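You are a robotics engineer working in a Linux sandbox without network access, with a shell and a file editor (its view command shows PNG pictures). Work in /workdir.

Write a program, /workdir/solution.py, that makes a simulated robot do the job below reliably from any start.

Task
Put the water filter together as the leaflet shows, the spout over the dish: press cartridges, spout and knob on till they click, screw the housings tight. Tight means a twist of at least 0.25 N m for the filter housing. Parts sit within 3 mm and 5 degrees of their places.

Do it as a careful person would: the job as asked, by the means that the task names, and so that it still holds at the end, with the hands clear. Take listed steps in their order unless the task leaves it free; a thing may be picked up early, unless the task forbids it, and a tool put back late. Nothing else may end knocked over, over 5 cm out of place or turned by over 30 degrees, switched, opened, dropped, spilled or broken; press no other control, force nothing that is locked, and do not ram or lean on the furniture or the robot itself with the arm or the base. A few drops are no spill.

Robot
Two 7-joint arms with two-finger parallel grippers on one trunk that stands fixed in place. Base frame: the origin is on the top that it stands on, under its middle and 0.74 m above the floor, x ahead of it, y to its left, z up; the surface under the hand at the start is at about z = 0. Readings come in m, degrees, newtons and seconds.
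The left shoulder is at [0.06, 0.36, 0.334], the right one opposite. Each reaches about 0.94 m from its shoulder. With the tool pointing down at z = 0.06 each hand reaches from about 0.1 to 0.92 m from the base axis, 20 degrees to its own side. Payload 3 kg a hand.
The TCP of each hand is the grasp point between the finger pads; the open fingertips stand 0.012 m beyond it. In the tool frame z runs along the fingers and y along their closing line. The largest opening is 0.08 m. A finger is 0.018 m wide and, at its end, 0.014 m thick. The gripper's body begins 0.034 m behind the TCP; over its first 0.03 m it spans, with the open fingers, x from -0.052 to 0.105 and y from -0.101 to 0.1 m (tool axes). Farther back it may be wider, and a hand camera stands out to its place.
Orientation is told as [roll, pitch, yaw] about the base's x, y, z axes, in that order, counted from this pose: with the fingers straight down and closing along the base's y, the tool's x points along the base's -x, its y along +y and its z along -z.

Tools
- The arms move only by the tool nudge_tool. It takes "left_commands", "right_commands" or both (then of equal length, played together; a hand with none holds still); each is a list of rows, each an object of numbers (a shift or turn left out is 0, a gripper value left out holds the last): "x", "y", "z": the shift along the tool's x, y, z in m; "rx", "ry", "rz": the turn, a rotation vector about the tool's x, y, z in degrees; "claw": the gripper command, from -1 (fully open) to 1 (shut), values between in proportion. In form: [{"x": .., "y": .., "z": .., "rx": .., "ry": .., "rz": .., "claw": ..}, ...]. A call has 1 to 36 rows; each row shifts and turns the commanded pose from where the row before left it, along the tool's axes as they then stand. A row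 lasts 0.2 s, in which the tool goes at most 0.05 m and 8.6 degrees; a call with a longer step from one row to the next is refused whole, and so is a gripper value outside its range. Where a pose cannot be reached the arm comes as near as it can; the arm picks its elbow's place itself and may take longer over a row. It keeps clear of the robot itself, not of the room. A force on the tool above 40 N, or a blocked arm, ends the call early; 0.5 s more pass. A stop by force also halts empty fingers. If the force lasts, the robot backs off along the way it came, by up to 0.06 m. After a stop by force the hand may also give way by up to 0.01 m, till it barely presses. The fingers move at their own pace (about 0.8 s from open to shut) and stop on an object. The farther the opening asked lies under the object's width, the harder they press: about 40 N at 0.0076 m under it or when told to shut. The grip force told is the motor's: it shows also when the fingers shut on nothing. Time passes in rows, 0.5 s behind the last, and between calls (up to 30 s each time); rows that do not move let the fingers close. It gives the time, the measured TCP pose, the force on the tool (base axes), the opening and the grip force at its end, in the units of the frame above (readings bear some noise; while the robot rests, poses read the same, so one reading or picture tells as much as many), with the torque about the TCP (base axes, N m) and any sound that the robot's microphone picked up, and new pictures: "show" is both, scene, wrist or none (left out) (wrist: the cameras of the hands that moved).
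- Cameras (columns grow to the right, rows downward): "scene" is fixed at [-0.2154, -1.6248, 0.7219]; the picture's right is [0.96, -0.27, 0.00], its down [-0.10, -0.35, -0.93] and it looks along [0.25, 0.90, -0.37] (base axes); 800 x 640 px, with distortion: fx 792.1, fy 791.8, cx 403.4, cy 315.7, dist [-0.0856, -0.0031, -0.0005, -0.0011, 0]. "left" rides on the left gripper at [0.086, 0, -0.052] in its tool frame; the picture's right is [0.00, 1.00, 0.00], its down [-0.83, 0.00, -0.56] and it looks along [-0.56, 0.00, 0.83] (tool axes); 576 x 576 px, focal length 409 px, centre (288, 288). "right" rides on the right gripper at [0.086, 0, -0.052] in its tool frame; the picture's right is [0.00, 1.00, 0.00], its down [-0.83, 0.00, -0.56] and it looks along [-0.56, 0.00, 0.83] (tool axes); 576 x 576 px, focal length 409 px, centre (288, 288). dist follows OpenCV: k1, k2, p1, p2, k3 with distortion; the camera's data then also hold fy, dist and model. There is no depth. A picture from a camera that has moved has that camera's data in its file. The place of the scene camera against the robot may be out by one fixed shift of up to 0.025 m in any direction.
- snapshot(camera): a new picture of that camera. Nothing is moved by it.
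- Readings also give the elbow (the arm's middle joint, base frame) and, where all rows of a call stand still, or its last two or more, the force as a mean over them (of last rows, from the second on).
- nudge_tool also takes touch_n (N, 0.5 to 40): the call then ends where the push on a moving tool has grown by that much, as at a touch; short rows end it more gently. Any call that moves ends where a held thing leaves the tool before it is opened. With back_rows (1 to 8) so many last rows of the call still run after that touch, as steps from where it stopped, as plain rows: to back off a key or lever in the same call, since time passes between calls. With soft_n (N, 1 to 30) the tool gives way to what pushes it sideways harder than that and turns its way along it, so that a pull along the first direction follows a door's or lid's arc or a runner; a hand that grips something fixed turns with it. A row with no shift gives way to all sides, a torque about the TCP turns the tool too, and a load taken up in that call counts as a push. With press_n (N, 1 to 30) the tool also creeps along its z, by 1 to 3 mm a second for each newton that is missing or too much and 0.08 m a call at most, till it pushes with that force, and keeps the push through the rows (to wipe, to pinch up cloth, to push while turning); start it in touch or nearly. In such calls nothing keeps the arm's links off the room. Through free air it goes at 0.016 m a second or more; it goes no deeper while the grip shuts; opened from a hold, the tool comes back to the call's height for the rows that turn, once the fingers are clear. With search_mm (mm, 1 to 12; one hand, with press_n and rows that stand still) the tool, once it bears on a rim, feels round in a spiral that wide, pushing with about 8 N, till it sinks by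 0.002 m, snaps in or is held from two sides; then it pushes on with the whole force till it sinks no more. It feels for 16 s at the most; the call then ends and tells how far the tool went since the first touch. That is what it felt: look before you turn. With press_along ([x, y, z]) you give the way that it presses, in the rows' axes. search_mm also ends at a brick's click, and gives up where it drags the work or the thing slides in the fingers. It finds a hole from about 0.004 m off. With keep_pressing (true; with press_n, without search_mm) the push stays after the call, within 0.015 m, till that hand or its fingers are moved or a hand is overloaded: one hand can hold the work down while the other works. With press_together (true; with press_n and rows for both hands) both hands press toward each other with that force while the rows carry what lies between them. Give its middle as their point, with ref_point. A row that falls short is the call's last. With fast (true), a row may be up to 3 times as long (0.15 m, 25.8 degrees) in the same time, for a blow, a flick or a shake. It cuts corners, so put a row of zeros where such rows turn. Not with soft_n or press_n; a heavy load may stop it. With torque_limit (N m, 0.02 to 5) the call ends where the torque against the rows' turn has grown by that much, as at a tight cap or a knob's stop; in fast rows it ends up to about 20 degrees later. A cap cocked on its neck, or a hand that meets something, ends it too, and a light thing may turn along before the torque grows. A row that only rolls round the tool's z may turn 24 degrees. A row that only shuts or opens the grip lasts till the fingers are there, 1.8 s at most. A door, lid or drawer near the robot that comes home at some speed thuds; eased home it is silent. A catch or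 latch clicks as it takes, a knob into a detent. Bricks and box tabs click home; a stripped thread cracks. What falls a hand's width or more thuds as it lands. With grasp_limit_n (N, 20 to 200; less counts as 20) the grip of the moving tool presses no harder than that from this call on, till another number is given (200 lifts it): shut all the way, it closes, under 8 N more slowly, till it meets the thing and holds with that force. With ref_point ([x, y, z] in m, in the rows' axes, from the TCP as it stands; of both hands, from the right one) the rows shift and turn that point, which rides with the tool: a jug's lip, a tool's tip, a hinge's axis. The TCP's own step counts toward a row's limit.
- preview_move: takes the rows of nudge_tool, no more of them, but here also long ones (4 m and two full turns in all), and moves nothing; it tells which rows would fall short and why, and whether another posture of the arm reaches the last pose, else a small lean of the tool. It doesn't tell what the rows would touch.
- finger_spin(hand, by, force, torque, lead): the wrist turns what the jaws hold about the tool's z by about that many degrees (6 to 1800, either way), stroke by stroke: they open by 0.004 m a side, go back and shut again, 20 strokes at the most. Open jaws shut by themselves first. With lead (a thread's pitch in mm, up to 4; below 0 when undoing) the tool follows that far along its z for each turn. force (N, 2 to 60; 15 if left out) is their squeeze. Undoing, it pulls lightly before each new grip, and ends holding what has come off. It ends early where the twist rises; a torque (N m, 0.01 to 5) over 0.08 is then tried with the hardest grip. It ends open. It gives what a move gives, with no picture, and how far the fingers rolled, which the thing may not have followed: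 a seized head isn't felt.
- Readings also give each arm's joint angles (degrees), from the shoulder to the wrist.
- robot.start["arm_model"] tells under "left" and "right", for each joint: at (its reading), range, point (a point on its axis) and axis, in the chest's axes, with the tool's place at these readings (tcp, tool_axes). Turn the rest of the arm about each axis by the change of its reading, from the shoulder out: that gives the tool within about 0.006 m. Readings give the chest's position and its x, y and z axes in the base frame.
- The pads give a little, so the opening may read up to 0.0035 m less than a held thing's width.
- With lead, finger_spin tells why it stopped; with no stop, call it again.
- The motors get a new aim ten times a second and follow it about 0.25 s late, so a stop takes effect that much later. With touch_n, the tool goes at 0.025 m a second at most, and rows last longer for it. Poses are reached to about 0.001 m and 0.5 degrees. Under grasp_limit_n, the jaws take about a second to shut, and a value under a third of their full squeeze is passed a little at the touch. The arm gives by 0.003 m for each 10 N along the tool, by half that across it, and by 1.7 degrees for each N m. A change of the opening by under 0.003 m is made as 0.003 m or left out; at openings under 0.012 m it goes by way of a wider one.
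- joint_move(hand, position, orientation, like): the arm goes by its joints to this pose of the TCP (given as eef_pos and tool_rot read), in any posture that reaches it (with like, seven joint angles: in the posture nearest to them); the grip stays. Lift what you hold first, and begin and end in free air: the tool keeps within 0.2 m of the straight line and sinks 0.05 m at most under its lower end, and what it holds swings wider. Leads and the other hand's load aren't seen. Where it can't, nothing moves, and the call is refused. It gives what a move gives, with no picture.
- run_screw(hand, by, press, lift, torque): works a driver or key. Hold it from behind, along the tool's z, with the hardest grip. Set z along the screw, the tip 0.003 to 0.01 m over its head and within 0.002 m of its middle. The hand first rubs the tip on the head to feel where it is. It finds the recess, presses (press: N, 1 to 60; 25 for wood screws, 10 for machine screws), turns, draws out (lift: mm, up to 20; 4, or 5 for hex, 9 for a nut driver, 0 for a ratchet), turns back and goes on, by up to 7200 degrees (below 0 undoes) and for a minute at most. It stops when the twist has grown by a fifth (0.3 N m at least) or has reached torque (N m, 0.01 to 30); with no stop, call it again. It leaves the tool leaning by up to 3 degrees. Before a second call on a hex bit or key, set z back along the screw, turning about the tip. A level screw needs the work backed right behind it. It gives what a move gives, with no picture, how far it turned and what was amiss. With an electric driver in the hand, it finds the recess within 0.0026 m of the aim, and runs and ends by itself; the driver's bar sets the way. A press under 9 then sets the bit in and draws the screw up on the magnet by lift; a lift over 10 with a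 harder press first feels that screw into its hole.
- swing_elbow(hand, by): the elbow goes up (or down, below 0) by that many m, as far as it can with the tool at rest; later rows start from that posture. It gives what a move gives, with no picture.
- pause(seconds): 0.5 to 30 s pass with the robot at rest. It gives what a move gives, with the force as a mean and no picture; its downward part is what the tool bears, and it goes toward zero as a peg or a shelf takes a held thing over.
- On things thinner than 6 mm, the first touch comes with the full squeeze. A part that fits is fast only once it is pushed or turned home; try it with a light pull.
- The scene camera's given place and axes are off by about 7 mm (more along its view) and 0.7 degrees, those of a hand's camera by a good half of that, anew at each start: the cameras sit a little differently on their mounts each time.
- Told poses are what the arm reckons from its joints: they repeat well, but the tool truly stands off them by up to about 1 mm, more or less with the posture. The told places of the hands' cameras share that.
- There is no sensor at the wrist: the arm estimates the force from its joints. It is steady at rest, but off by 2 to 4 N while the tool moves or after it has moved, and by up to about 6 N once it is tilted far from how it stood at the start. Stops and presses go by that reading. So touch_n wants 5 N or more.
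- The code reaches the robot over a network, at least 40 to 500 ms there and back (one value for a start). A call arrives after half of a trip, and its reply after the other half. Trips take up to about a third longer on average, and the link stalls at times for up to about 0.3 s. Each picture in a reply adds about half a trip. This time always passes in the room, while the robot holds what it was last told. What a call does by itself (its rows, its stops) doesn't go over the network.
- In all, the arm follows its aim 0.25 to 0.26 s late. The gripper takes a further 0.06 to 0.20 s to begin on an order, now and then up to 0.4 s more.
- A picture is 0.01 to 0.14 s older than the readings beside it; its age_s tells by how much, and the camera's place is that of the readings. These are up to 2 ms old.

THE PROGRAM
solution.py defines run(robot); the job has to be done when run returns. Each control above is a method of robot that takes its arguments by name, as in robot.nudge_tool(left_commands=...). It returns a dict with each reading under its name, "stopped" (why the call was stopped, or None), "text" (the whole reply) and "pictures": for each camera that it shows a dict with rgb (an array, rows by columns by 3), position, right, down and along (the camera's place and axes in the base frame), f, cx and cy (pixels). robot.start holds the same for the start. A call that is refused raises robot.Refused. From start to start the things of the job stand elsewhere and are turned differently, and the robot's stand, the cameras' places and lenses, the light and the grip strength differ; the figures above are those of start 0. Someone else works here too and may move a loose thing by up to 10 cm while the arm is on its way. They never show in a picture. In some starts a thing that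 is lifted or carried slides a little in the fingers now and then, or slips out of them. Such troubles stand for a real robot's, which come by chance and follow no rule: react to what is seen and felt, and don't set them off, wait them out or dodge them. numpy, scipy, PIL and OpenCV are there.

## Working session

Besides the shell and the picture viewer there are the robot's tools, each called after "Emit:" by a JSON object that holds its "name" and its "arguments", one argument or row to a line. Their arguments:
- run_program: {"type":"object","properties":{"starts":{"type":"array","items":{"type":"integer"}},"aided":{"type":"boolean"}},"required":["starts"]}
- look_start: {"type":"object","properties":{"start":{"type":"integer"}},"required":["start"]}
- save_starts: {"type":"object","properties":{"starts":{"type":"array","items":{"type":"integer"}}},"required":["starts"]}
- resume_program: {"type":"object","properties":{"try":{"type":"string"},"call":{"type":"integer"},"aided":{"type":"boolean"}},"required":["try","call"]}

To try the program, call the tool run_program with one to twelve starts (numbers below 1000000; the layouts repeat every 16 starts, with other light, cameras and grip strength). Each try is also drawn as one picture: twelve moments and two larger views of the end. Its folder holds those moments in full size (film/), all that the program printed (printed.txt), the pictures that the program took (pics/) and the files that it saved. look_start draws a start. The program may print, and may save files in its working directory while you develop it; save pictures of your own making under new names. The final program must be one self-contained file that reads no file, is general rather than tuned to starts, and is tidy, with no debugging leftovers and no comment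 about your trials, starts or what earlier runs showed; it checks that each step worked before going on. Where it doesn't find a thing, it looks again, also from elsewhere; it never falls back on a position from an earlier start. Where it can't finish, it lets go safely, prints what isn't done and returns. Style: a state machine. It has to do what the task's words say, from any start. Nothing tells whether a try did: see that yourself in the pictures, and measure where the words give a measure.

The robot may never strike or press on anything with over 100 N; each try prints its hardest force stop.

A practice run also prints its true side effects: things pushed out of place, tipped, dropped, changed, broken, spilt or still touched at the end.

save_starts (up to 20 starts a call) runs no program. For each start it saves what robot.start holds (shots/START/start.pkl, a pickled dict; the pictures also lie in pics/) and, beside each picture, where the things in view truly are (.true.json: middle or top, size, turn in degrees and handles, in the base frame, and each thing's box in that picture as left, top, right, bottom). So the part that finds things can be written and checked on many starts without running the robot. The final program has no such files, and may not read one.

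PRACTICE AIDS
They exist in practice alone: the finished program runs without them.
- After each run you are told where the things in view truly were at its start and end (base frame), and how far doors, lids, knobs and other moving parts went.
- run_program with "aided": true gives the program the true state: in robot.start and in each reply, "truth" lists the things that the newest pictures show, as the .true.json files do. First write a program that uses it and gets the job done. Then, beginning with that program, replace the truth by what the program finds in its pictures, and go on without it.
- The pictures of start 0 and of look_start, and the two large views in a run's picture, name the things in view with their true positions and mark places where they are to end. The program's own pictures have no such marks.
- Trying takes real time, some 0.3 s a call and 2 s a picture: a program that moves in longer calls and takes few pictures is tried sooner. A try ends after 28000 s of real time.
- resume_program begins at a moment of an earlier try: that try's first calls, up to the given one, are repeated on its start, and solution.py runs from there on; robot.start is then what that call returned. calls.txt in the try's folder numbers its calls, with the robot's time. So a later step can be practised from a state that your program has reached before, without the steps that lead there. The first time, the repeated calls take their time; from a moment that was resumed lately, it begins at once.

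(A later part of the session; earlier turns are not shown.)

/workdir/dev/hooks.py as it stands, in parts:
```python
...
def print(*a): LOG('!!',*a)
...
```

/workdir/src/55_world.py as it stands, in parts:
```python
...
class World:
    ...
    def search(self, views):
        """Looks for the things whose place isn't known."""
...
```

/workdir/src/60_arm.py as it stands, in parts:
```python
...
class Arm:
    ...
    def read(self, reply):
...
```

Emit:
{"name": "run_program", "arguments": {
  "starts": [283,284,285,286,287,288,289,290,291,292,293,294]
}}

```text
start 283: the program ran to its end; ended at 1533 s after 660 calls; force stops 6, the hardest at 42 N; side effects: none; picture: runs/066_start283/film.png
truly, at the start (base frame, m): seal ring middle [0.248, 0.044, 0.004], turned -7.0 degrees; seal ring middle [0.182, -0.059, 0.004], turned -52.0 degrees; seal ring middle [0.306, -0.1, 0.004], turned 95.0 degrees; drip dish middle [0.306, -0.302, 0.01], turned -94.0 degrees; sediment cartridge middle [0.327, -0.006, 0.017], turned -86.0 degrees; filter housing middle [0.308, 0.165, 0.028], turned -172.0 degrees; carbon cartridge middle [0.512, 0.242, 0.017], turned -63.0 degrees; filter housing middle [0.329, 0.31, 0.028], turned -142.0 degrees; mineral cartridge middle [0.331, 0.079, 0.043], turned 179.0 degrees; filter housing middle [0.155, 0.129, 0.028], turned -106.0 degrees; spout middle [0.18, -0.17, 0.009], turned -154.0 degrees; tap knob middle [0.524, -0.107, 0.013], turned 123.0 degrees; leaflet middle [0.663, -0.108, 0.133], turned -88.0 degrees; spout rest middle [0.4, -0.35, 0.014], turned -90.0 degrees
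truly, at the end (base frame, m): seal ring middle [0.418, 0.071, 0.034], turned -2.0 degrees; seal ring middle [0.417, -0.015, 0.034], turned -51.0 degrees; seal ring middle [0.417, -0.099, 0.034], turned 96.0 degrees; drip dish middle [0.389, -0.173, 0.032], turned -140.0 degrees; filter housing middle [0.418, -0.1, 0.087], turned -109.0 degrees; filter housing middle [0.418, -0.015, 0.087], turned 163.0 degrees; filter housing middle [0.418, 0.07, 0.087], turned 104.0 degrees; spout middle [0.421, -0.172, 0.105], turned -91.0 degrees; tap knob middle [0.43, -0.228, 0.043], turned 45.0 degrees
Setback: the knob doesn't click
Setback: the knob isn't held as planned
Setback: the knob isn't where it was put

start 284: the program ran to its end; ended at 1289 s after 557 calls; force stops 0; side effects: none; picture: runs/066_start284/film.png
truly, at the start (base frame, m): seal ring middle [0.293, -0.167, 0.004], turned 147.0 degrees; seal ring middle [0.515, -0.125, 0.004], turned -162.0 degrees; seal ring middle [0.513, -0.265, 0.004], turned 6.0 degrees; drip dish middle [0.195, -0.278, 0.01], turned -122.0 degrees; sediment cartridge middle [0.228, 0.224, 0.017], turned -21.0 degrees; filter housing middle [0.587, 0.253, 0.028], turned -45.0 degrees; carbon cartridge middle [0.195, -0.033, 0.017], turned 178.0 degrees; filter housing middle [0.205, 0.297, 0.028], turned -91.0 degrees; mineral cartridge middle [0.291, 0.079, 0.017], turned 68.0 degrees; filter housing middle [0.405, 0.241, 0.028], turned -147.0 degrees; spout middle [0.49, -0.133, 0.075], turned 162.0 degrees; tap knob middle [0.188, -0.101, 0.013], turned 96.0 degrees; leaflet middle [0.669, -0.06, 0.133], turned -90.0 degrees; spout rest middle [0.4, -0.35, 0.014], turned -90.0 degrees
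truly, at the end (base frame, m): seal ring middle [0.417, -0.101, 0.034], turned -179.0 degrees; seal ring middle [0.418, 0.07, 0.034], turned -163.0 degrees; seal ring middle [0.418, -0.016, 0.034], turned 3.0 degrees; drip dish middle [0.39, -0.171, 0.032], turned 159.0 degrees; filter housing middle [0.418, -0.015, 0.087], turned -137.0 degrees; filter housing middle [0.418, -0.1, 0.087], turned 98.0 degrees; filter housing middle [0.418, 0.07, 0.087], turned 163.0 degrees; spout middle [0.421, -0.172, 0.105], turned -91.0 degrees; tap knob middle [0.43, -0.228, 0.043], turned 81.0 degrees
Setback: the housing has slid in the fingers
Setback: the dish isn't on its seat

start 285: the program ran to its end; ended at 1309 s after 555 calls; force stops 1, the hardest at 40 N; side effects: none; picture: runs/066_start285/film.png
truly, at the start (base frame, m): seal ring middle [0.507, 0.211, 0.004], turned -77.0 degrees; seal ring middle [0.297, 0.099, 0.004], turned 76.0 degrees; drip dish middle [0.2, -0.228, 0.01], turned -48.0 degrees; sediment cartridge middle [0.555, 0.42, 0.017], turned 142.0 degrees; filter housing middle [0.432, 0.523, 0.028], turned 95.0 degrees; carbon cartridge middle [0.386, 0.407, 0.017], turned -136.0 degrees; filter housing middle [0.268, 0.349, 0.028], turned 136.0 degrees; mineral cartridge middle [0.199, 0.471, 0.017], turned -137.0 degrees; filter housing middle [0.289, 0.215, 0.028], turned 82.0 degrees; spout middle [0.479, -0.229, 0.015], turned -124.0 degrees; tap knob middle [0.546, -0.135, 0.013], turned -99.0 degrees; leaflet middle [0.669, 0.14, 0.133], turned -90.0 degrees; spout rest middle [0.47, -0.179, 0.014], turned -90.0 degrees
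truly, at the end (base frame, m): seal ring middle [0.418, 0.185, 0.034], turned -75.0 degrees; seal ring middle [0.417, 0.27, 0.034], turned -94.0 degrees; seal ring middle [0.418, 0.1, 0.034], turned 77.0 degrees; drip dish middle [0.389, 0.029, 0.032], turned -92.0 degrees; filter housing middle [0.418, 0.185, 0.087], turned -124.0 degrees; filter housing middle [0.418, 0.1, 0.087], turned 92.0 degrees; filter housing middle [0.418, 0.27, 0.087], turned -136.0 degrees; spout middle [0.421, 0.028, 0.105], turned -90.0 degrees; tap knob middle [0.43, -0.028, 0.043], turned -152.0 degrees
Setback: the seal ring isn't on its seat

start 286: the program ran to its end; ended at 1537 s after 666 calls; force stops 0; side effects: none; picture: runs/066_start286/film.png
truly, at the start (base frame, m): seal ring middle [0.187, 0.276, 0.004], turned 7.0 degrees; seal ring middle [0.21, -0.338, 0.004], turned -98.0 degrees; seal ring middle [0.315, 0.009, 0.004], turned -175.0 degrees; drip dish middle [0.421, -0.495, 0.01], turned -106.0 degrees; sediment cartridge middle [0.382, 0.325, 0.017], turned 67.0 degrees; filter housing middle [0.185, -0.068, 0.028], turned 7.0 degrees; carbon cartridge middle [0.173, 0.039, 0.017], turned -134.0 degrees; filter housing middle [0.303, 0.196, 0.028], turned -27.0 degrees; mineral cartridge middle [0.324, 0.101, 0.017], turned 64.0 degrees; filter housing middle [0.52, 0.139, 0.028], turned 160.0 degrees; spout middle [0.179, -0.192, 0.009], turned 69.0 degrees; tap knob middle [0.274, -0.072, 0.013], turned 140.0 degrees; leaflet middle [0.586, -0.154, 0.133], turned -97.0 degrees; spout rest middle [0.4, -0.35, 0.014], turned -90.0 degrees
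truly, at the end (base frame, m): seal ring middle [0.419, 0.07, 0.034], turned 0.0 degrees; seal ring middle [0.418, -0.1, 0.034], turned -93.0 degrees; seal ring middle [0.417, -0.015, 0.034], turned -175.0 degrees; drip dish middle [0.39, -0.171, 0.032], turned -132.0 degrees; filter housing middle [0.418, -0.015, 0.087], turned 146.0 degrees; filter housing middle [0.418, -0.1, 0.087], turned -122.0 degrees; filter housing middle [0.418, 0.07, 0.087], turned 118.0 degrees; spout middle [0.421, -0.172, 0.105], turned -90.0 degrees; tap knob middle [0.43, -0.228, 0.043], turned -12.0 degrees
Setback: the black cartridge isn't where it was

start 287: the program ran to its end; ended at 1412 s after 622 calls; force stops 1, the hardest at 40 N; side effects: none; picture: runs/066_start287/film.png
truly, at the start (base frame, m): seal ring middle [0.3, -0.075, 0.004], turned -16.0 degrees; seal ring middle [0.217, 0.167, 0.004], turned 130.0 degrees; seal ring middle [0.238, -0.329, 0.004], turned -137.0 degrees; drip dish middle [0.33, -0.47, 0.01], turned 25.0 degrees; sediment cartridge middle [0.299, 0.055, 0.017], turned -76.0 degrees; filter housing middle [0.304, 0.282, 0.028], turned -177.0 degrees; carbon cartridge middle [0.545, 0.37, 0.017], turned -66.0 degrees; filter housing middle [0.057, 0.2, 0.028], turned 134.0 degrees; mineral cartridge middle [0.162, 0.028, 0.017], turned -88.0 degrees; filter housing middle [0.428, 0.283, 0.028], turned 120.0 degrees; spout middle [0.313, -0.147, 0.015], turned -95.0 degrees; tap knob middle [0.504, -0.132, 0.013], turned 19.0 degrees; leaflet middle [0.655, -0.027, 0.133], turned -87.0 degrees; spout rest middle [0.4, -0.35, 0.014], turned -90.0 degrees
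truly, at the end (base frame, m): seal ring middle [0.418, -0.015, 0.034], turned -23.0 degrees; seal ring middle [0.418, 0.069, 0.034], turned 133.0 degrees; seal ring middle [0.417, -0.1, 0.034], turned -134.0 degrees; drip dish middle [0.389, -0.172, 0.032], turned -6.0 degrees; filter housing middle [0.418, -0.015, 0.087], turned -153.0 degrees; filter housing middle [0.418, -0.1, 0.087], turned -105.0 degrees; filter housing middle [0.418, 0.07, 0.087], turned -121.0 degrees; spout middle [0.421, -0.172, 0.105], turned -90.0 degrees; tap knob middle [0.43, -0.228, 0.043], turned 152.0 degrees
Setback: the green cartridge isn't where it was

start 288: the program ran to its end; ended at 1596 s after 591 calls; force stops 1, the hardest at 42 N; side effects: none; picture: runs/066_start288/film.png
truly, at the start (base frame, m): seal ring middle [0.191, -0.5, 0.004], turned -36.0 degrees; seal ring middle [0.212, -0.297, 0.004], turned -8.0 degrees; drip dish middle [0.302, -0.499, 0.01], turned -41.0 degrees; sediment cartridge middle [0.461, 0.128, 0.017], turned -101.0 degrees; filter housing middle [0.082, 0.22, 0.028], turned -9.0 degrees; carbon cartridge middle [0.325, 0.126, 0.017], turned 12.0 degrees; filter housing middle [0.142, 0.055, 0.028], turned -158.0 degrees; mineral cartridge middle [0.327, 0.322, 0.017], turned 171.0 degrees; filter housing middle [0.504, 0.273, 0.028], turned -45.0 degrees; spout middle [0.419, -0.09, 0.075], turned -102.0 degrees; tap knob middle [0.267, -0.135, 0.013], turned 117.0 degrees; leaflet middle [0.619, -0.11, 0.133], turned -90.0 degrees; spout rest middle [0.35, -0.4, 0.014], turned -90.0 degrees
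truly, at the end (base frame, m): seal ring middle [0.367, -0.065, 0.034], turned 159.0 degrees; seal ring middle [0.368, 0.02, 0.034], turned -34.0 degrees; seal ring middle [0.368, -0.15, 0.034], turned 29.0 degrees; drip dish middle [0.339, -0.222, 0.032], turned -85.0 degrees; filter housing middle [0.368, -0.065, 0.087], turned 140.0 degrees; filter housing middle [0.368, 0.02, 0.087], turned -108.0 degrees; filter housing middle [0.368, -0.15, 0.087], turned 103.0 degrees; spout middle [0.371, -0.222, 0.105], turned -89.0 degrees; tap knob middle [0.38, -0.278, 0.043], turned -90.0 degrees; tea basket middle [0.25, 0.8, 0.031], turned -90.0 degrees

start 289: the program ran to its end; ended at 1372 s after 581 calls; force stops 0; side effects: none; picture: runs/066_start289/film.png
truly, at the start (base frame, m): seal ring middle [0.292, 0.124, 0.004], turned 83.0 degrees; seal ring middle [0.121, 0.112, 0.004], turned 1.0 degrees; seal ring middle [0.157, 0.012, 0.004], turned -34.0 degrees; drip dish middle [0.188, -0.243, 0.01], turned -17.0 degrees; sediment cartridge middle [0.362, 0.441, 0.017], turned -44.0 degrees; filter housing middle [0.54, 0.433, 0.028], turned 37.0 degrees; carbon cartridge middle [0.532, 0.186, 0.017], turned 49.0 degrees; filter housing middle [0.231, 0.337, 0.028], turned -122.0 degrees; mineral cartridge middle [0.513, 0.118, 0.017], turned -173.0 degrees; filter housing middle [0.407, 0.317, 0.028], turned 147.0 degrees; spout middle [0.441, -0.259, 0.016], turned 103.0 degrees; tap knob middle [0.274, 0.018, 0.013], turned 118.0 degrees; leaflet middle [0.669, 0.04, 0.133], turned -90.0 degrees; spout rest middle [0.342, -0.31, 0.014], turned -77.0 degrees
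truly, at the end (base frame, m): seal ring middle [0.418, 0.085, 0.034], turned 84.0 degrees; seal ring middle [0.417, 0.17, 0.034], turned 0.0 degrees; seal ring middle [0.418, 0.0, 0.034], turned -34.0 degrees; drip dish middle [0.39, -0.071, 0.032], turned -78.0 degrees; filter housing middle [0.418, 0.0, 0.087], turned -137.0 degrees; filter housing middle [0.418, 0.085, 0.087], turned -168.0 degrees; filter housing middle [0.418, 0.17, 0.087], turned -123.0 degrees; spout middle [0.421, -0.072, 0.105], turned -90.0 degrees; tap knob middle [0.43, -0.128, 0.043], turned -46.0 degrees
Setback: the seal ring isn't in the fingers

start 290: the program ran to its end; ended at 1387 s after 627 calls; force stops 0; side effects: none; picture: runs/066_start290/film.png
truly, at the start (base frame, m): seal ring middle [0.295, 0.059, 0.004], turned -179.0 degrees; seal ring middle [0.207, 0.16, 0.004], turned -176.0 degrees; seal ring middle [0.285, -0.042, 0.004], turned 69.0 degrees; sediment cartridge middle [0.393, 0.419, 0.017], turned -68.0 degrees; filter housing middle [0.344, 0.264, 0.028], turned 43.0 degrees; carbon cartridge middle [0.492, 0.195, 0.017], turned 86.0 degrees; filter housing middle [0.192, 0.27, 0.028], turned 107.0 degrees; mineral cartridge middle [0.499, 0.04, 0.017], turned 158.0 degrees; filter housing middle [0.596, 0.344, 0.028], turned 89.0 degrees; spout middle [0.36, -0.396, 0.009], turned 144.0 degrees; tap knob middle [0.594, -0.237, 0.013], turned -81.0 degrees; spout rest middle [0.406, -0.293, 0.014], turned -91.0 degrees; leaflet middle [0.659, 0.042, 0.133], turned -88.0 degrees
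truly, at the end (base frame, m): seal ring middle [0.417, 0.084, 0.034], turned -178.0 degrees; seal ring middle [0.419, 0.17, 0.034], turned -178.0 degrees; seal ring middle [0.417, 0.0, 0.034], turned 67.0 degrees; drip dish middle [0.39, -0.073, 0.032], turned -80.0 degrees; filter housing middle [0.418, 0.17, 0.087], turned -166.0 degrees; filter housing middle [0.418, 0.085, 0.087], turned -121.0 degrees; filter housing middle [0.418, 0.0, 0.087], turned -168.0 degrees; spout middle [0.421, -0.072, 0.105], turned -90.0 degrees; tap knob middle [0.43, -0.128, 0.043], turned -21.0 degrees

start 291: the program ran to its end; ended at 1382 s after 581 calls; force stops 0; side effects: none; picture: runs/066_start291/film.png
truly, at the start (base frame, m): seal ring middle [0.505, -0.182, 0.004], turned 110.0 degrees; seal ring middle [0.128, 0.105, 0.004], turned -111.0 degrees; seal ring middle [0.181, -0.096, 0.004], turned -127.0 degrees; drip dish middle [0.297, -0.396, 0.01], turned -145.0 degrees; sediment cartridge middle [0.161, -0.001, 0.017], turned -155.0 degrees; filter housing middle [0.34, 0.287, 0.028], turned 91.0 degrees; carbon cartridge middle [0.299, 0.125, 0.017], turned -32.0 degrees; filter housing middle [0.439, 0.203, 0.028], turned -131.0 degrees; mineral cartridge middle [0.31, -0.03, 0.017], turned -127.0 degrees; filter housing middle [0.217, 0.305, 0.028], turned 61.0 degrees; spout middle [0.301, -0.184, 0.009], turned 98.0 degrees; tap knob middle [0.103, -0.225, 0.013], turned -44.0 degrees; leaflet middle [0.674, -0.083, 0.133], turned -91.0 degrees; spout rest middle [0.4, -0.35, 0.014], turned -90.0 degrees
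truly, at the end (base frame, m): seal ring middle [0.418, -0.099, 0.034], turned 108.0 degrees; seal ring middle [0.417, 0.071, 0.034], turned -110.0 degrees; seal ring middle [0.418, -0.014, 0.034], turned -129.0 degrees; drip dish middle [0.389, -0.171, 0.032], turned 156.0 degrees; filter housing middle [0.418, -0.015, 0.087], turned -153.0 degrees; filter housing middle [0.418, 0.07, 0.087], turned 163.0 degrees; filter housing middle [0.418, -0.1, 0.087], turned -150.0 degrees; spout middle [0.421, -0.172, 0.105], turned -90.0 degrees; tap knob middle [0.43, -0.228, 0.043], turned -135.0 degrees

start 292: the program ran to its end; ended at 1711 s after 713 calls; force stops 2, the hardest at 46 N; side effects: none; picture: runs/066_start292/film.png
truly, at the start (base frame, m): seal ring middle [0.455, 0.068, 0.004], turned 106.0 degrees; seal ring middle [0.185, 0.001, 0.004], turned -14.0 degrees; drip dish middle [0.197, -0.262, 0.01], turned -144.0 degrees; filter housing middle [0.509, 0.282, 0.028], turned -11.0 degrees; carbon cartridge middle [0.368, 0.273, 0.017], turned 86.0 degrees; filter housing middle [0.242, 0.378, 0.028], turned -42.0 degrees; mineral cartridge middle [0.215, 0.109, 0.017], turned -16.0 degrees; filter housing middle [0.254, 0.257, 0.028], turned 151.0 degrees; tap knob middle [0.259, -0.062, 0.013], turned 118.0 degrees; leaflet middle [0.621, -0.026, 0.133], turned -88.0 degrees
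truly, at the end (base frame, m): seal ring middle [0.368, -0.051, 0.034], turned 106.0 degrees; seal ring middle [0.368, 0.035, 0.034], turned -18.0 degrees; seal ring middle [0.367, 0.12, 0.034], turned -85.0 degrees; drip dish middle [0.34, -0.122, 0.032], turned 96.0 degrees; filter housing middle [0.368, 0.12, 0.087], turned -102.0 degrees; filter housing middle [0.368, -0.05, 0.087], turned -150.0 degrees; filter housing middle [0.368, 0.035, 0.087], turned -176.0 degrees; spout middle [0.371, -0.122, 0.105], turned -91.0 degrees; tap knob middle [0.38, -0.178, 0.043], turned -91.0 degrees
Setback: the seal ring isn't where it was
Setback: the housing isn't where it was put
Setback: the housing isn't where it was put

start 293: the program ran to its end; ended at 1518 s after 641 calls; force stops 8, the hardest at 44 N; side effects: none; picture: runs/066_start293/film.png
truly, at the start (base frame, m): seal ring middle [0.498, 0.157, 0.004], turned -51.0 degrees; seal ring middle [0.293, 0.161, 0.004], turned -117.0 degrees; seal ring middle [0.175, 0.141, 0.004], turned -146.0 degrees; drip dish middle [0.137, -0.073, 0.01], turned -70.0 degrees; sediment cartridge middle [0.28, 0.314, 0.017], turned -104.0 degrees; filter housing middle [0.599, 0.479, 0.028], turned -50.0 degrees; carbon cartridge middle [0.375, 0.545, 0.017], turned -100.0 degrees; filter housing middle [0.214, 0.435, 0.028], turned 31.0 degrees; mineral cartridge middle [0.19, 0.316, 0.017], turned -125.0 degrees; filter housing middle [0.489, 0.37, 0.028], turned 6.0 degrees; spout middle [0.231, -0.092, 0.009], turned -104.0 degrees; tap knob middle [0.523, 0.043, 0.013], turned 17.0 degrees; leaflet middle [0.669, 0.14, 0.133], turned -90.0 degrees; spout rest middle [0.4, -0.15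, 0.014], turned -90.0 degrees
truly, at the end (base frame, m): seal ring middle [0.418, 0.186, 0.034], turned -48.0 degrees; seal ring middle [0.418, 0.099, 0.034], turned -117.0 degrees; seal ring middle [0.418, 0.27, 0.034], turned -149.0 degrees; drip dish middle [0.389, 0.029, 0.032], turned -99.0 degrees; filter housing middle [0.418, 0.185, 0.087], turned -29.0 degrees; filter housing middle [0.418, 0.1, 0.087], turned 174.0 degrees; filter housing middle [0.418, 0.27, 0.087], turned 32.0 degrees; spout middle [0.421, 0.028, 0.105], turned -90.0 degrees; tap knob middle [0.43, -0.028, 0.043], turned -104.0 degrees
Setback: the white cartridge doesn't click
Setback: the housing isn't in the fingers
Setback: the housing doesn't screw down

start 294: the program ran to its end; ended at 1485 s after 627 calls; force stops 0; side effects: none; picture: runs/066_start294/film.png
truly, at the start (base frame, m): seal ring middle [0.323, -0.049, 0.004], turned 76.0 degrees; seal ring middle [0.514, 0.056, 0.004], turned -74.0 degrees; seal ring middle [0.313, -0.148, 0.004], turned -108.0 degrees; drip dish middle [0.208, -0.142, 0.01], turned 104.0 degrees; sediment cartridge middle [0.282, 0.064, 0.017], turned 86.0 degrees; filter housing middle [0.155, 0.123, 0.027], turned 84.0 degrees; carbon cartridge middle [0.307, 0.316, 0.017], turned -10.0 degrees; filter housing middle [0.145, 0.221, 0.028], turned 31.0 degrees; mineral cartridge middle [0.365, 0.202, 0.017], turned 17.0 degrees; filter housing middle [0.514, 0.202, 0.028], turned -5.0 degrees; spout middle [0.52, -0.15, 0.009], turned 99.0 degrees; tap knob middle [0.333, -0.26, 0.013], turned 35.0 degrees; leaflet middle [0.669, -0.06, 0.133], turned -90.0 degrees; spout rest middle [0.4, -0.35, 0.014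], turned -90.0 degrees
truly, at the end (base frame, m): seal ring middle [0.417, -0.015, 0.034], turned 72.0 degrees; seal ring middle [0.418, 0.07, 0.034], turned -76.0 degrees; seal ring middle [0.418, -0.1, 0.034], turned -108.0 degrees; drip dish middle [0.389, -0.172, 0.032], turned 164.0 degrees; filter housing middle [0.418, -0.1, 0.087], turned -155.0 degrees; filter housing middle [0.418, -0.015, 0.087], turned -162.0 degrees; filter housing middle [0.418, 0.07, 0.087], turned 139.0 degrees; spout middle [0.421, -0.172, 0.105], turned -91.0 degrees; tap knob middle [0.43, -0.228, 0.043], turned 153.0 degrees
Setback: stopped in row 7 (left hand): the held thing left the tool; the commanded pose is now the measured one
Setback: stopped in row 6 (right hand): the held thing left the tool; the commanded pose is now the measured one
Setback: the place isn't free
Setback: stopped in row 4 (left hand): the held thing left the tool; the commanded pose is now the measured one
```

```bash
cd /workdir; grep -n "finger_spin" runs/066_start293/calls.txt | tr '\n' ';'; ls runs/066_start293; head -c 600 runs/066_start293/pics/$(ls runs/066_start293/pics | grep json | sed -n 40p); ls runs/066_start293/film | tr '\n' ' '
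```

```text
424:424 918.7 s finger_spin;464:464 999.8 s finger_spin;465:465 1000.8 s finger_spin;466:466 1005.2 s finger_spin;467:467 1014.8 s finger_spin;475:475 1096.8 s finger_spin;515:515 1262.1 s finger_spin;calls.txt
film
film.png
pics
printed.txt
solution.py
{"position": [0.2175, 0.3595, 0.3563], "right": [-0.8632, 0.5048, -0.002], "down": [0.5048, 0.8632, 0.0013], "along": [0.0023, 0.0002, -1.0], "f": 409.3, "cx": 288.0, "cy": 288.0, "age_s": 0.088}00_0s.png 01_49s.png 02_115s.png 03_176s.png 04_252s.png 05_351s.png 06_442s.png 07_613s.png 08_840s.png 09_1097s.png 10_1329s.png 11_1518s.png 
```

View /workdir/runs/066_start293/film.png

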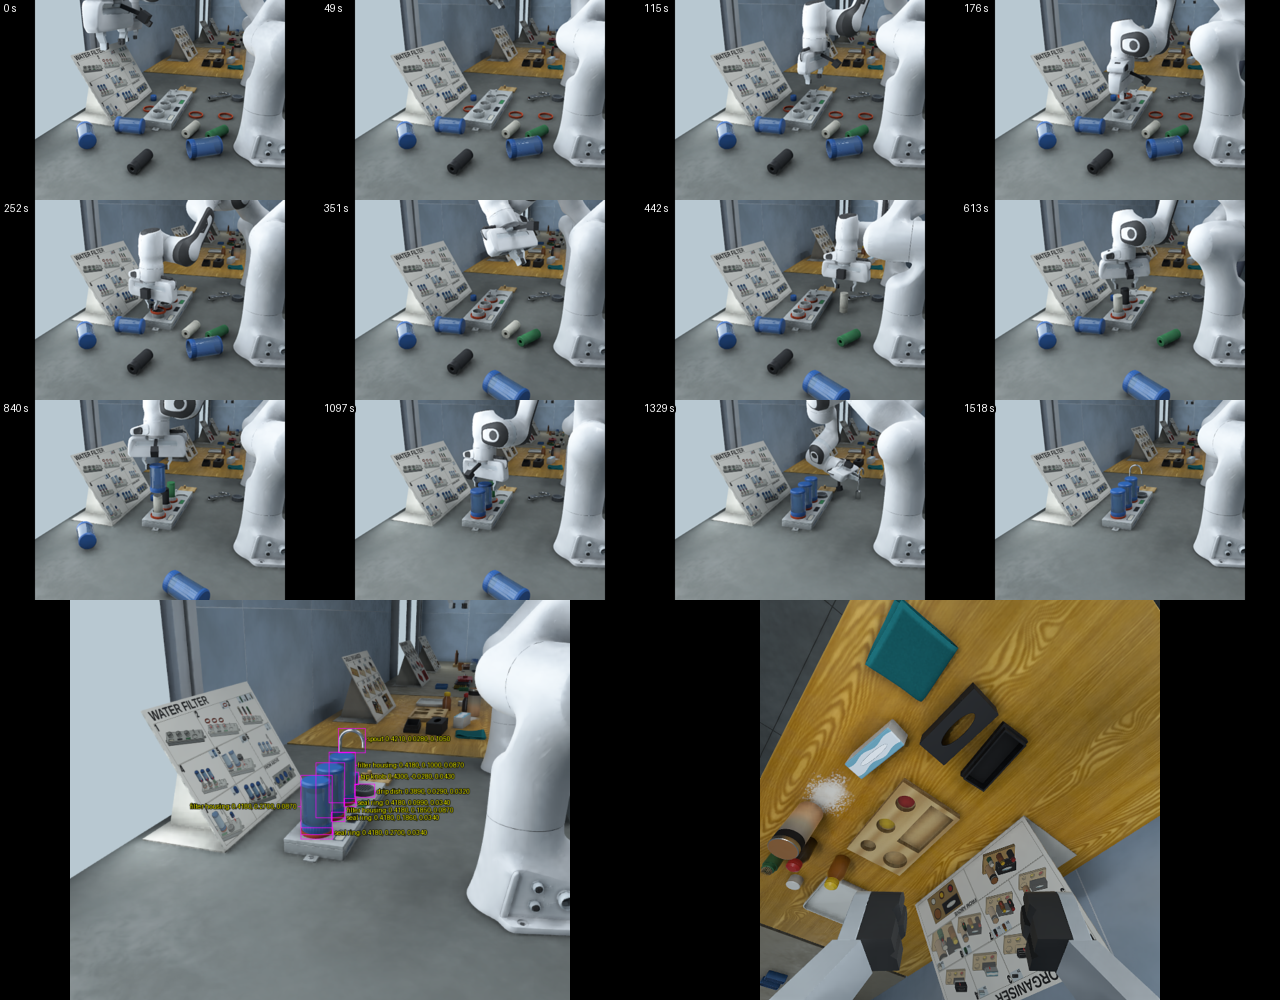

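```bash
cd /workdir && python3 - <<'E'
import glob,re,collections
C=collections.defaultdict(collections.Counter); odd=[]
for f in sorted(glob.glob('runs/0[3-6]*/log.txt')):
    L=open(f).read().split('\n'); part=None; seq=[]
    for i,l in enumerate(L):
        if l.startswith('PLAN'):
            m=re.search(r'(cartridge|spout|knob)',l); part=m and m.group(1); seq=[]
        if not part: continue
        m=re.match(r'   press (\d+)  h',l)
        if m: seq.append(m.group(1))
        if l.startswith('   feel off') and '30' in seq: seq.append('F')
        if 'heard' in l and 'snap' in l:
            nxt=[x for x in L[i+1:i+3] if x.startswith('   press') or x.startswith('   feel')]
            k=('p'+nxt[0].split()[1]) if nxt and 'press' in nxt[0] else 'F%d'%(seq.count('F')+1) if '30' in seq else 'early'
            C[part][k]+=1; seq=[]
        if "doesn't click" in l: C[part]['none']+=1; odd.append((f.split('/')[1],part,seq.count('F'))); seq=[]
for p in C: print(p,sorted(C[p].items()))
print(odd)
E
awk '$1>=215 && $1<=290' runs/066_start293/calls.txt | awk '{printf "%s:%s:%s ",$1,$2,substr($4,1,4)}'
```

```text
cartridge [('none', 10), ('p10', 1), ('p15', 6), ('p22', 327), ('p30', 165)]
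spout [('F1', 1), ('none', 6), ('p10', 1), ('p15', 21), ('p22', 84), ('p30', 48)]
knob [('F1', 1), ('none', 1), ('p10', 13), ('p15', 31), ('p22', 61), ('p30', 44)]
[('036_start105', 'cartridge', 0), ('039_start126', 'cartridge', 0), ('041_start143', 'cartridge', 0), ('041_start149', 'cartridge', 3), ('041_start149', 'cartridge', 3), ('041_start149', 'cartridge', 3), ('041_start150', 'spout', 0), ('041_start150', 'spout', 0), ('041_start150', 'spout', 0), ('042_start158', 'cartridge', 3), ('042_start158', 'cartridge', 3), ('042_start158', 'cartridge', 3), ('051_start229', 'spout', 3), ('059_start245', 'spout', 0), ('059_start245', 'spout', 3), ('059_start246', 'cartridge', 0), ('060_start251', 'knob', 3)]
215:444.6:nudg 216:446.0:nudg 217:447.9:nudg 218:448.0:prev 219:452.9:nudg 220:453.0:snap 221:454.3:nudg 222:455.8:nudg 223:459.0:nudg 224:461.3:nudg 225:462.1:nudg 226:464.4:nudg 227:465.3:nudg 228:467.5:nudg 229:468.4:nudg 230:470.6:nudg 231:471.4:nudg 232:475.4:nudg 233:478.8:nudg 234:480.8:nudg 235:482.9:nudg 236:483.1:prev 237:486.3:nudg 238:486.4:snap 239:487.8:nudg 240:489.2:nudg 241:492.5:nudg 242:494.8:nudg 243:495.6:nudg 244:497.8:nudg 245:498.7:nudg 246:500.9:nudg 247:501.8:nudg 248:504.0:nudg 249:505.0:nudg 250:509.2:nudg 251:510.6:nudg 252:512.5:nudg 253:512.6:snap 254:514.1:prev 255:522.7:nudg 256:525.7:nudg 257:527.0:nudg 258:527.1:prev 259:534.5:nudg 260:534.7:prev 261:535.0:snap 262:536.4:nudg 263:539.4:nudg 264:541.3:nudg 265:543.4:nudg 266:543.6:prev 267:549.0:nudg 268:549.1:snap 269:550.4:nudg 270:551.9:nudg 271:555.8:nudg 272:558.8:nudg 273:560.0:nudg 274:561.9:nudg 275:562.0:snap 276:564.0:nudg 277:564.1:prev 278:566.8:nudg 279:569.0:join 280:571.0:join 281:573.0:join 282:573.2:prev 283:575.8:nudg 284:575.9:prev 285:576.1:snap 286:577.4:nudg 287:580.4:nudg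 288:581.9:nudg 289:583.9:nudg 290:584.0:prev 
```

```bash
cd /workdir && cat > dev/carts.py <<'E'
# contact sheet: for each run of a batch, the last film moment before the first housing is screwed on, and the wrist picture after the third cartridge
import sys,glob,os,json,cv2,numpy as np
ims=[]
for d in sorted(glob.glob(f'/workdir/runs/{sys.argv[1]}_*')):
    calls=[l.split() for l in open(d+'/calls.txt')]
    snaps=[c for c in calls if c[-1]=='snapshot']; first=next(int(c[0]) for c in calls if c[-1]=='finger_spin')
    P=sorted((f for f in glob.glob(d+'/pics/*.png') if not os.path.basename(f).startswith('000')),key=lambda f:int(os.path.basename(f).split('_')[0]))
    k=sum(int(c[0])<first for c in snaps)-1
    im=cv2.resize(cv2.imread(P[k]),(400,400),interpolation=cv2.INTER_AREA); cv2.putText(im,d[-3:],(5,25),0,0.8,(0,0,255),2); ims.append(im)
while len(ims)%4: ims.append(np.zeros_like(ims[0]))
cv2.imwrite('/workdir/v/a.png',np.vstack([np.hstack(ims[i:i+4]) for i in range(0,len(ims),4)]))
E
python3 dev/carts.py 066
```

```text
(no output)
```

View /workdir/v/a.png

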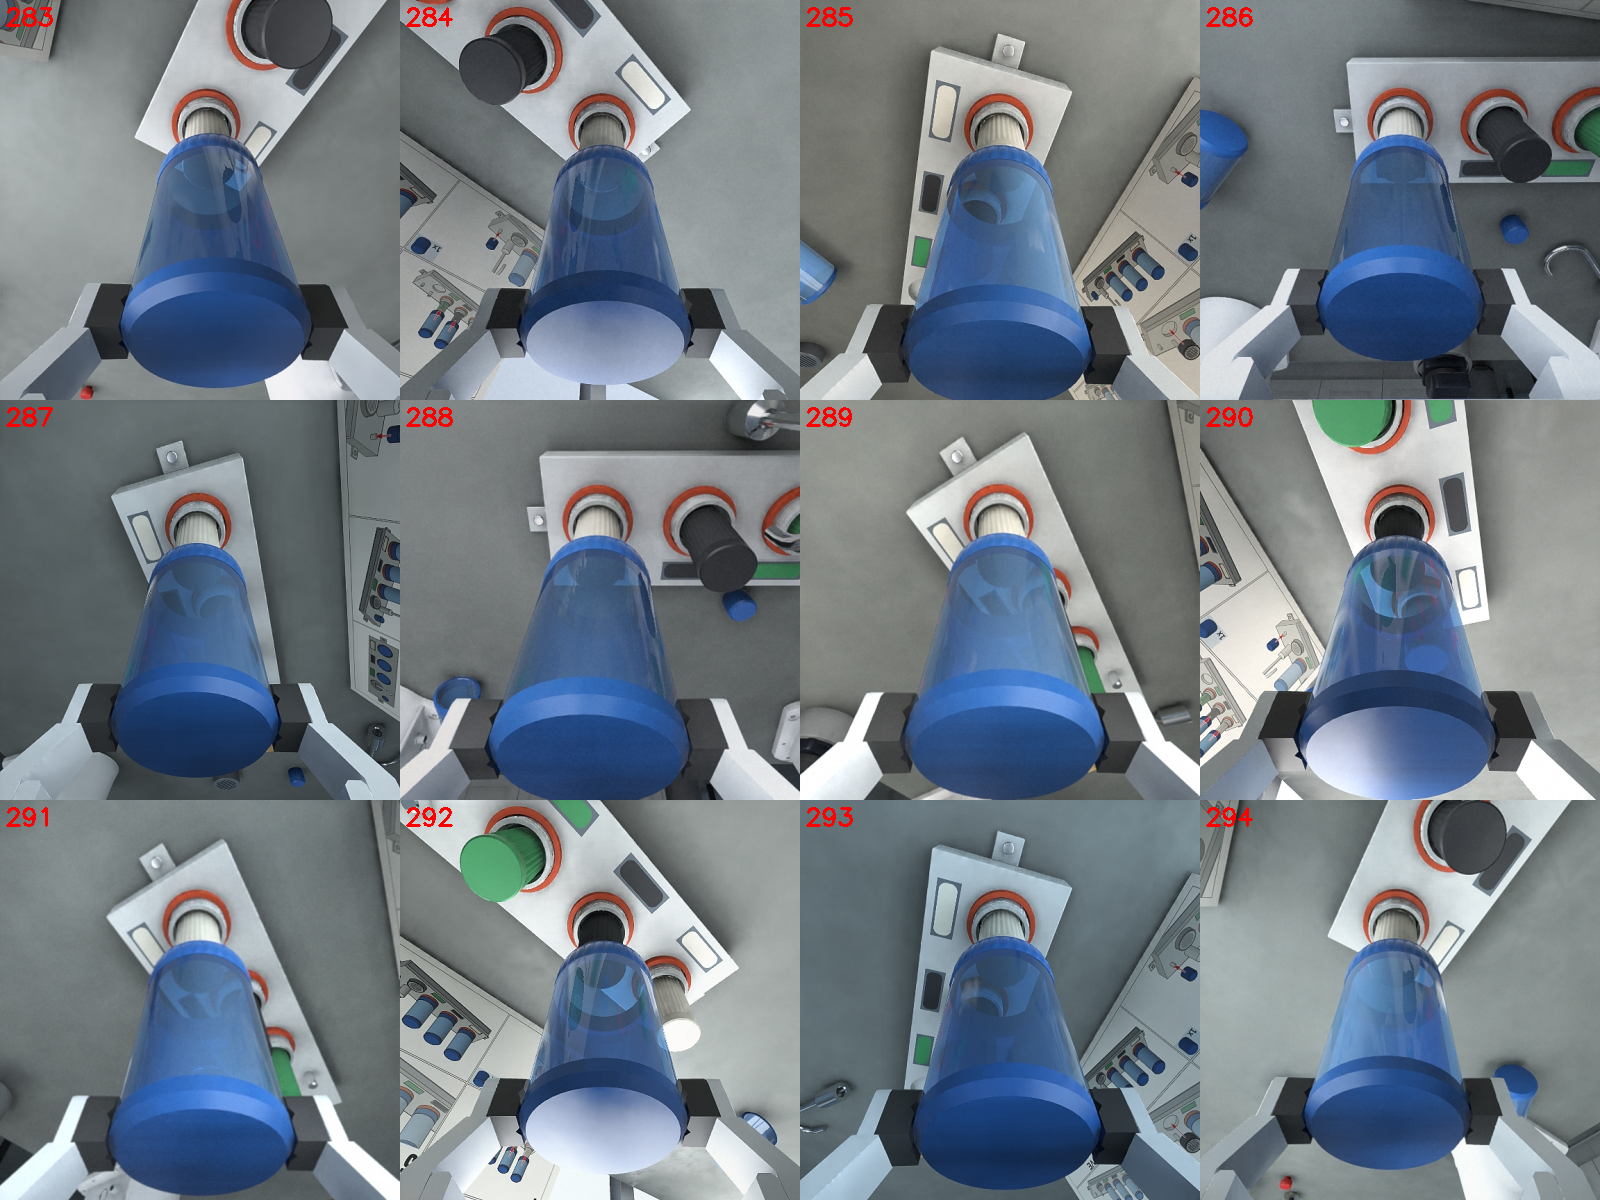

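```bash
cd /workdir && sed -i "s/first=next(int(c\[0\]) for c in calls if c\[-1\]=='finger_spin')/first=[int(c[0]) for c in calls if c[-1]=='finger_spin'][int(sys.argv[2])]/; s/(400,400)/(300,300)/" dev/carts.py && python3 dev/carts.py 066 1
```

```text
(no output)
```

View /workdir/v/a.png

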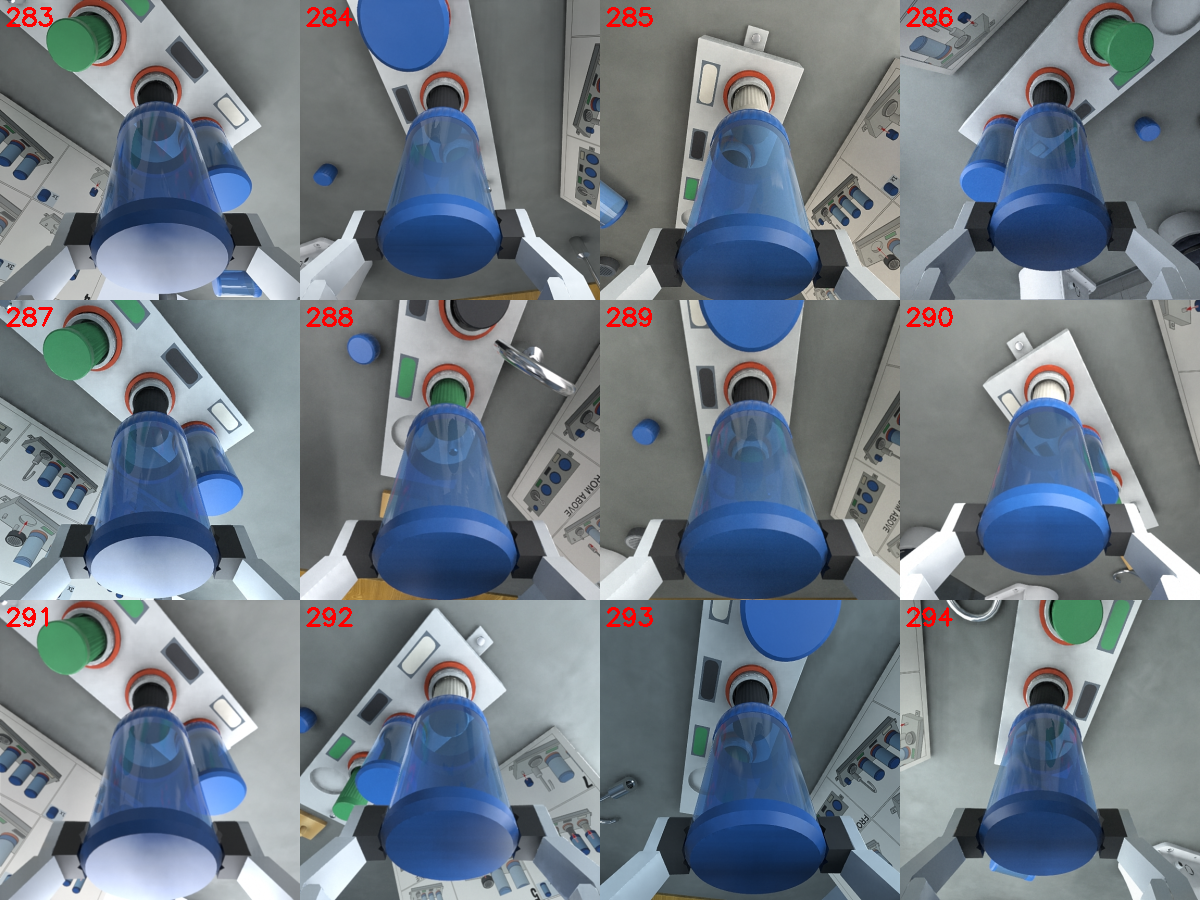

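```bash
cd /workdir && cmp solution.py keep/solution_066.py && echo same && wc solution.py && grep -nE "open\(|pickle|truth|imwrite|\.save\(|start [0-9]|trial|debug" solution.py | head -20; ls; sed -n 1,60p dev/carts.py
```

```text
same
  2640  15851 132874 solution.py
1500:def in_the_open(pose, level):
1542:    return np.concatenate([[pose], straight(pose, corner, 3), straight(corner, in_the_open(corner, level), 7)])
1850:        way_out = np.stack([tools[best], entries, in_the_open(entries, 0)], 1)[:, None]
2277:            arm.go(in_the_open(arm.pose, LEVELS[-2]))
__pycache__
dev
keep
log.txt
pics
runs
shots
solution.py
src
start0
v
# contact sheet: for each run of a batch, the last film moment before the first housing is screwed on, and the wrist picture after the third cartridge
import sys,glob,os,json,cv2,numpy as np
ims=[]
for d in sorted(glob.glob(f'/workdir/runs/{sys.argv[1]}_*')):
    calls=[l.split() for l in open(d+'/calls.txt')]
    snaps=[c for c in calls if c[-1]=='snapshot']; first=[int(c[0]) for c in calls if c[-1]=='finger_spin'][int(sys.argv[2])]
    P=sorted((f for f in glob.glob(d+'/pics/*.png') if not os.path.basename(f).startswith('000')),key=lambda f:int(os.path.basename(f).split('_')[0]))
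    k=sum(int(c[0])<first for c in snaps)-1
    im=cv2.resize(cv2.imread(P[k]),(300,300),interpolation=cv2.INTER_AREA); cv2.putText(im,d[-3:],(5,25),0,0.8,(0,0,255),2); ims.append(im)
while len(ims)%4: ims.append(np.zeros_like(ims[0]))
cv2.imwrite('/workdir/v/a.png',np.vstack([np.hstack(ims[i:i+4]) for i in range(0,len(ims),4)]))
```

```bash
cd /workdir && python3 dev/carts.py 066 2; ls -lt /tmp/*.png dev/*.png *.png 2>/dev/null | head
```

```text
(no output)
```

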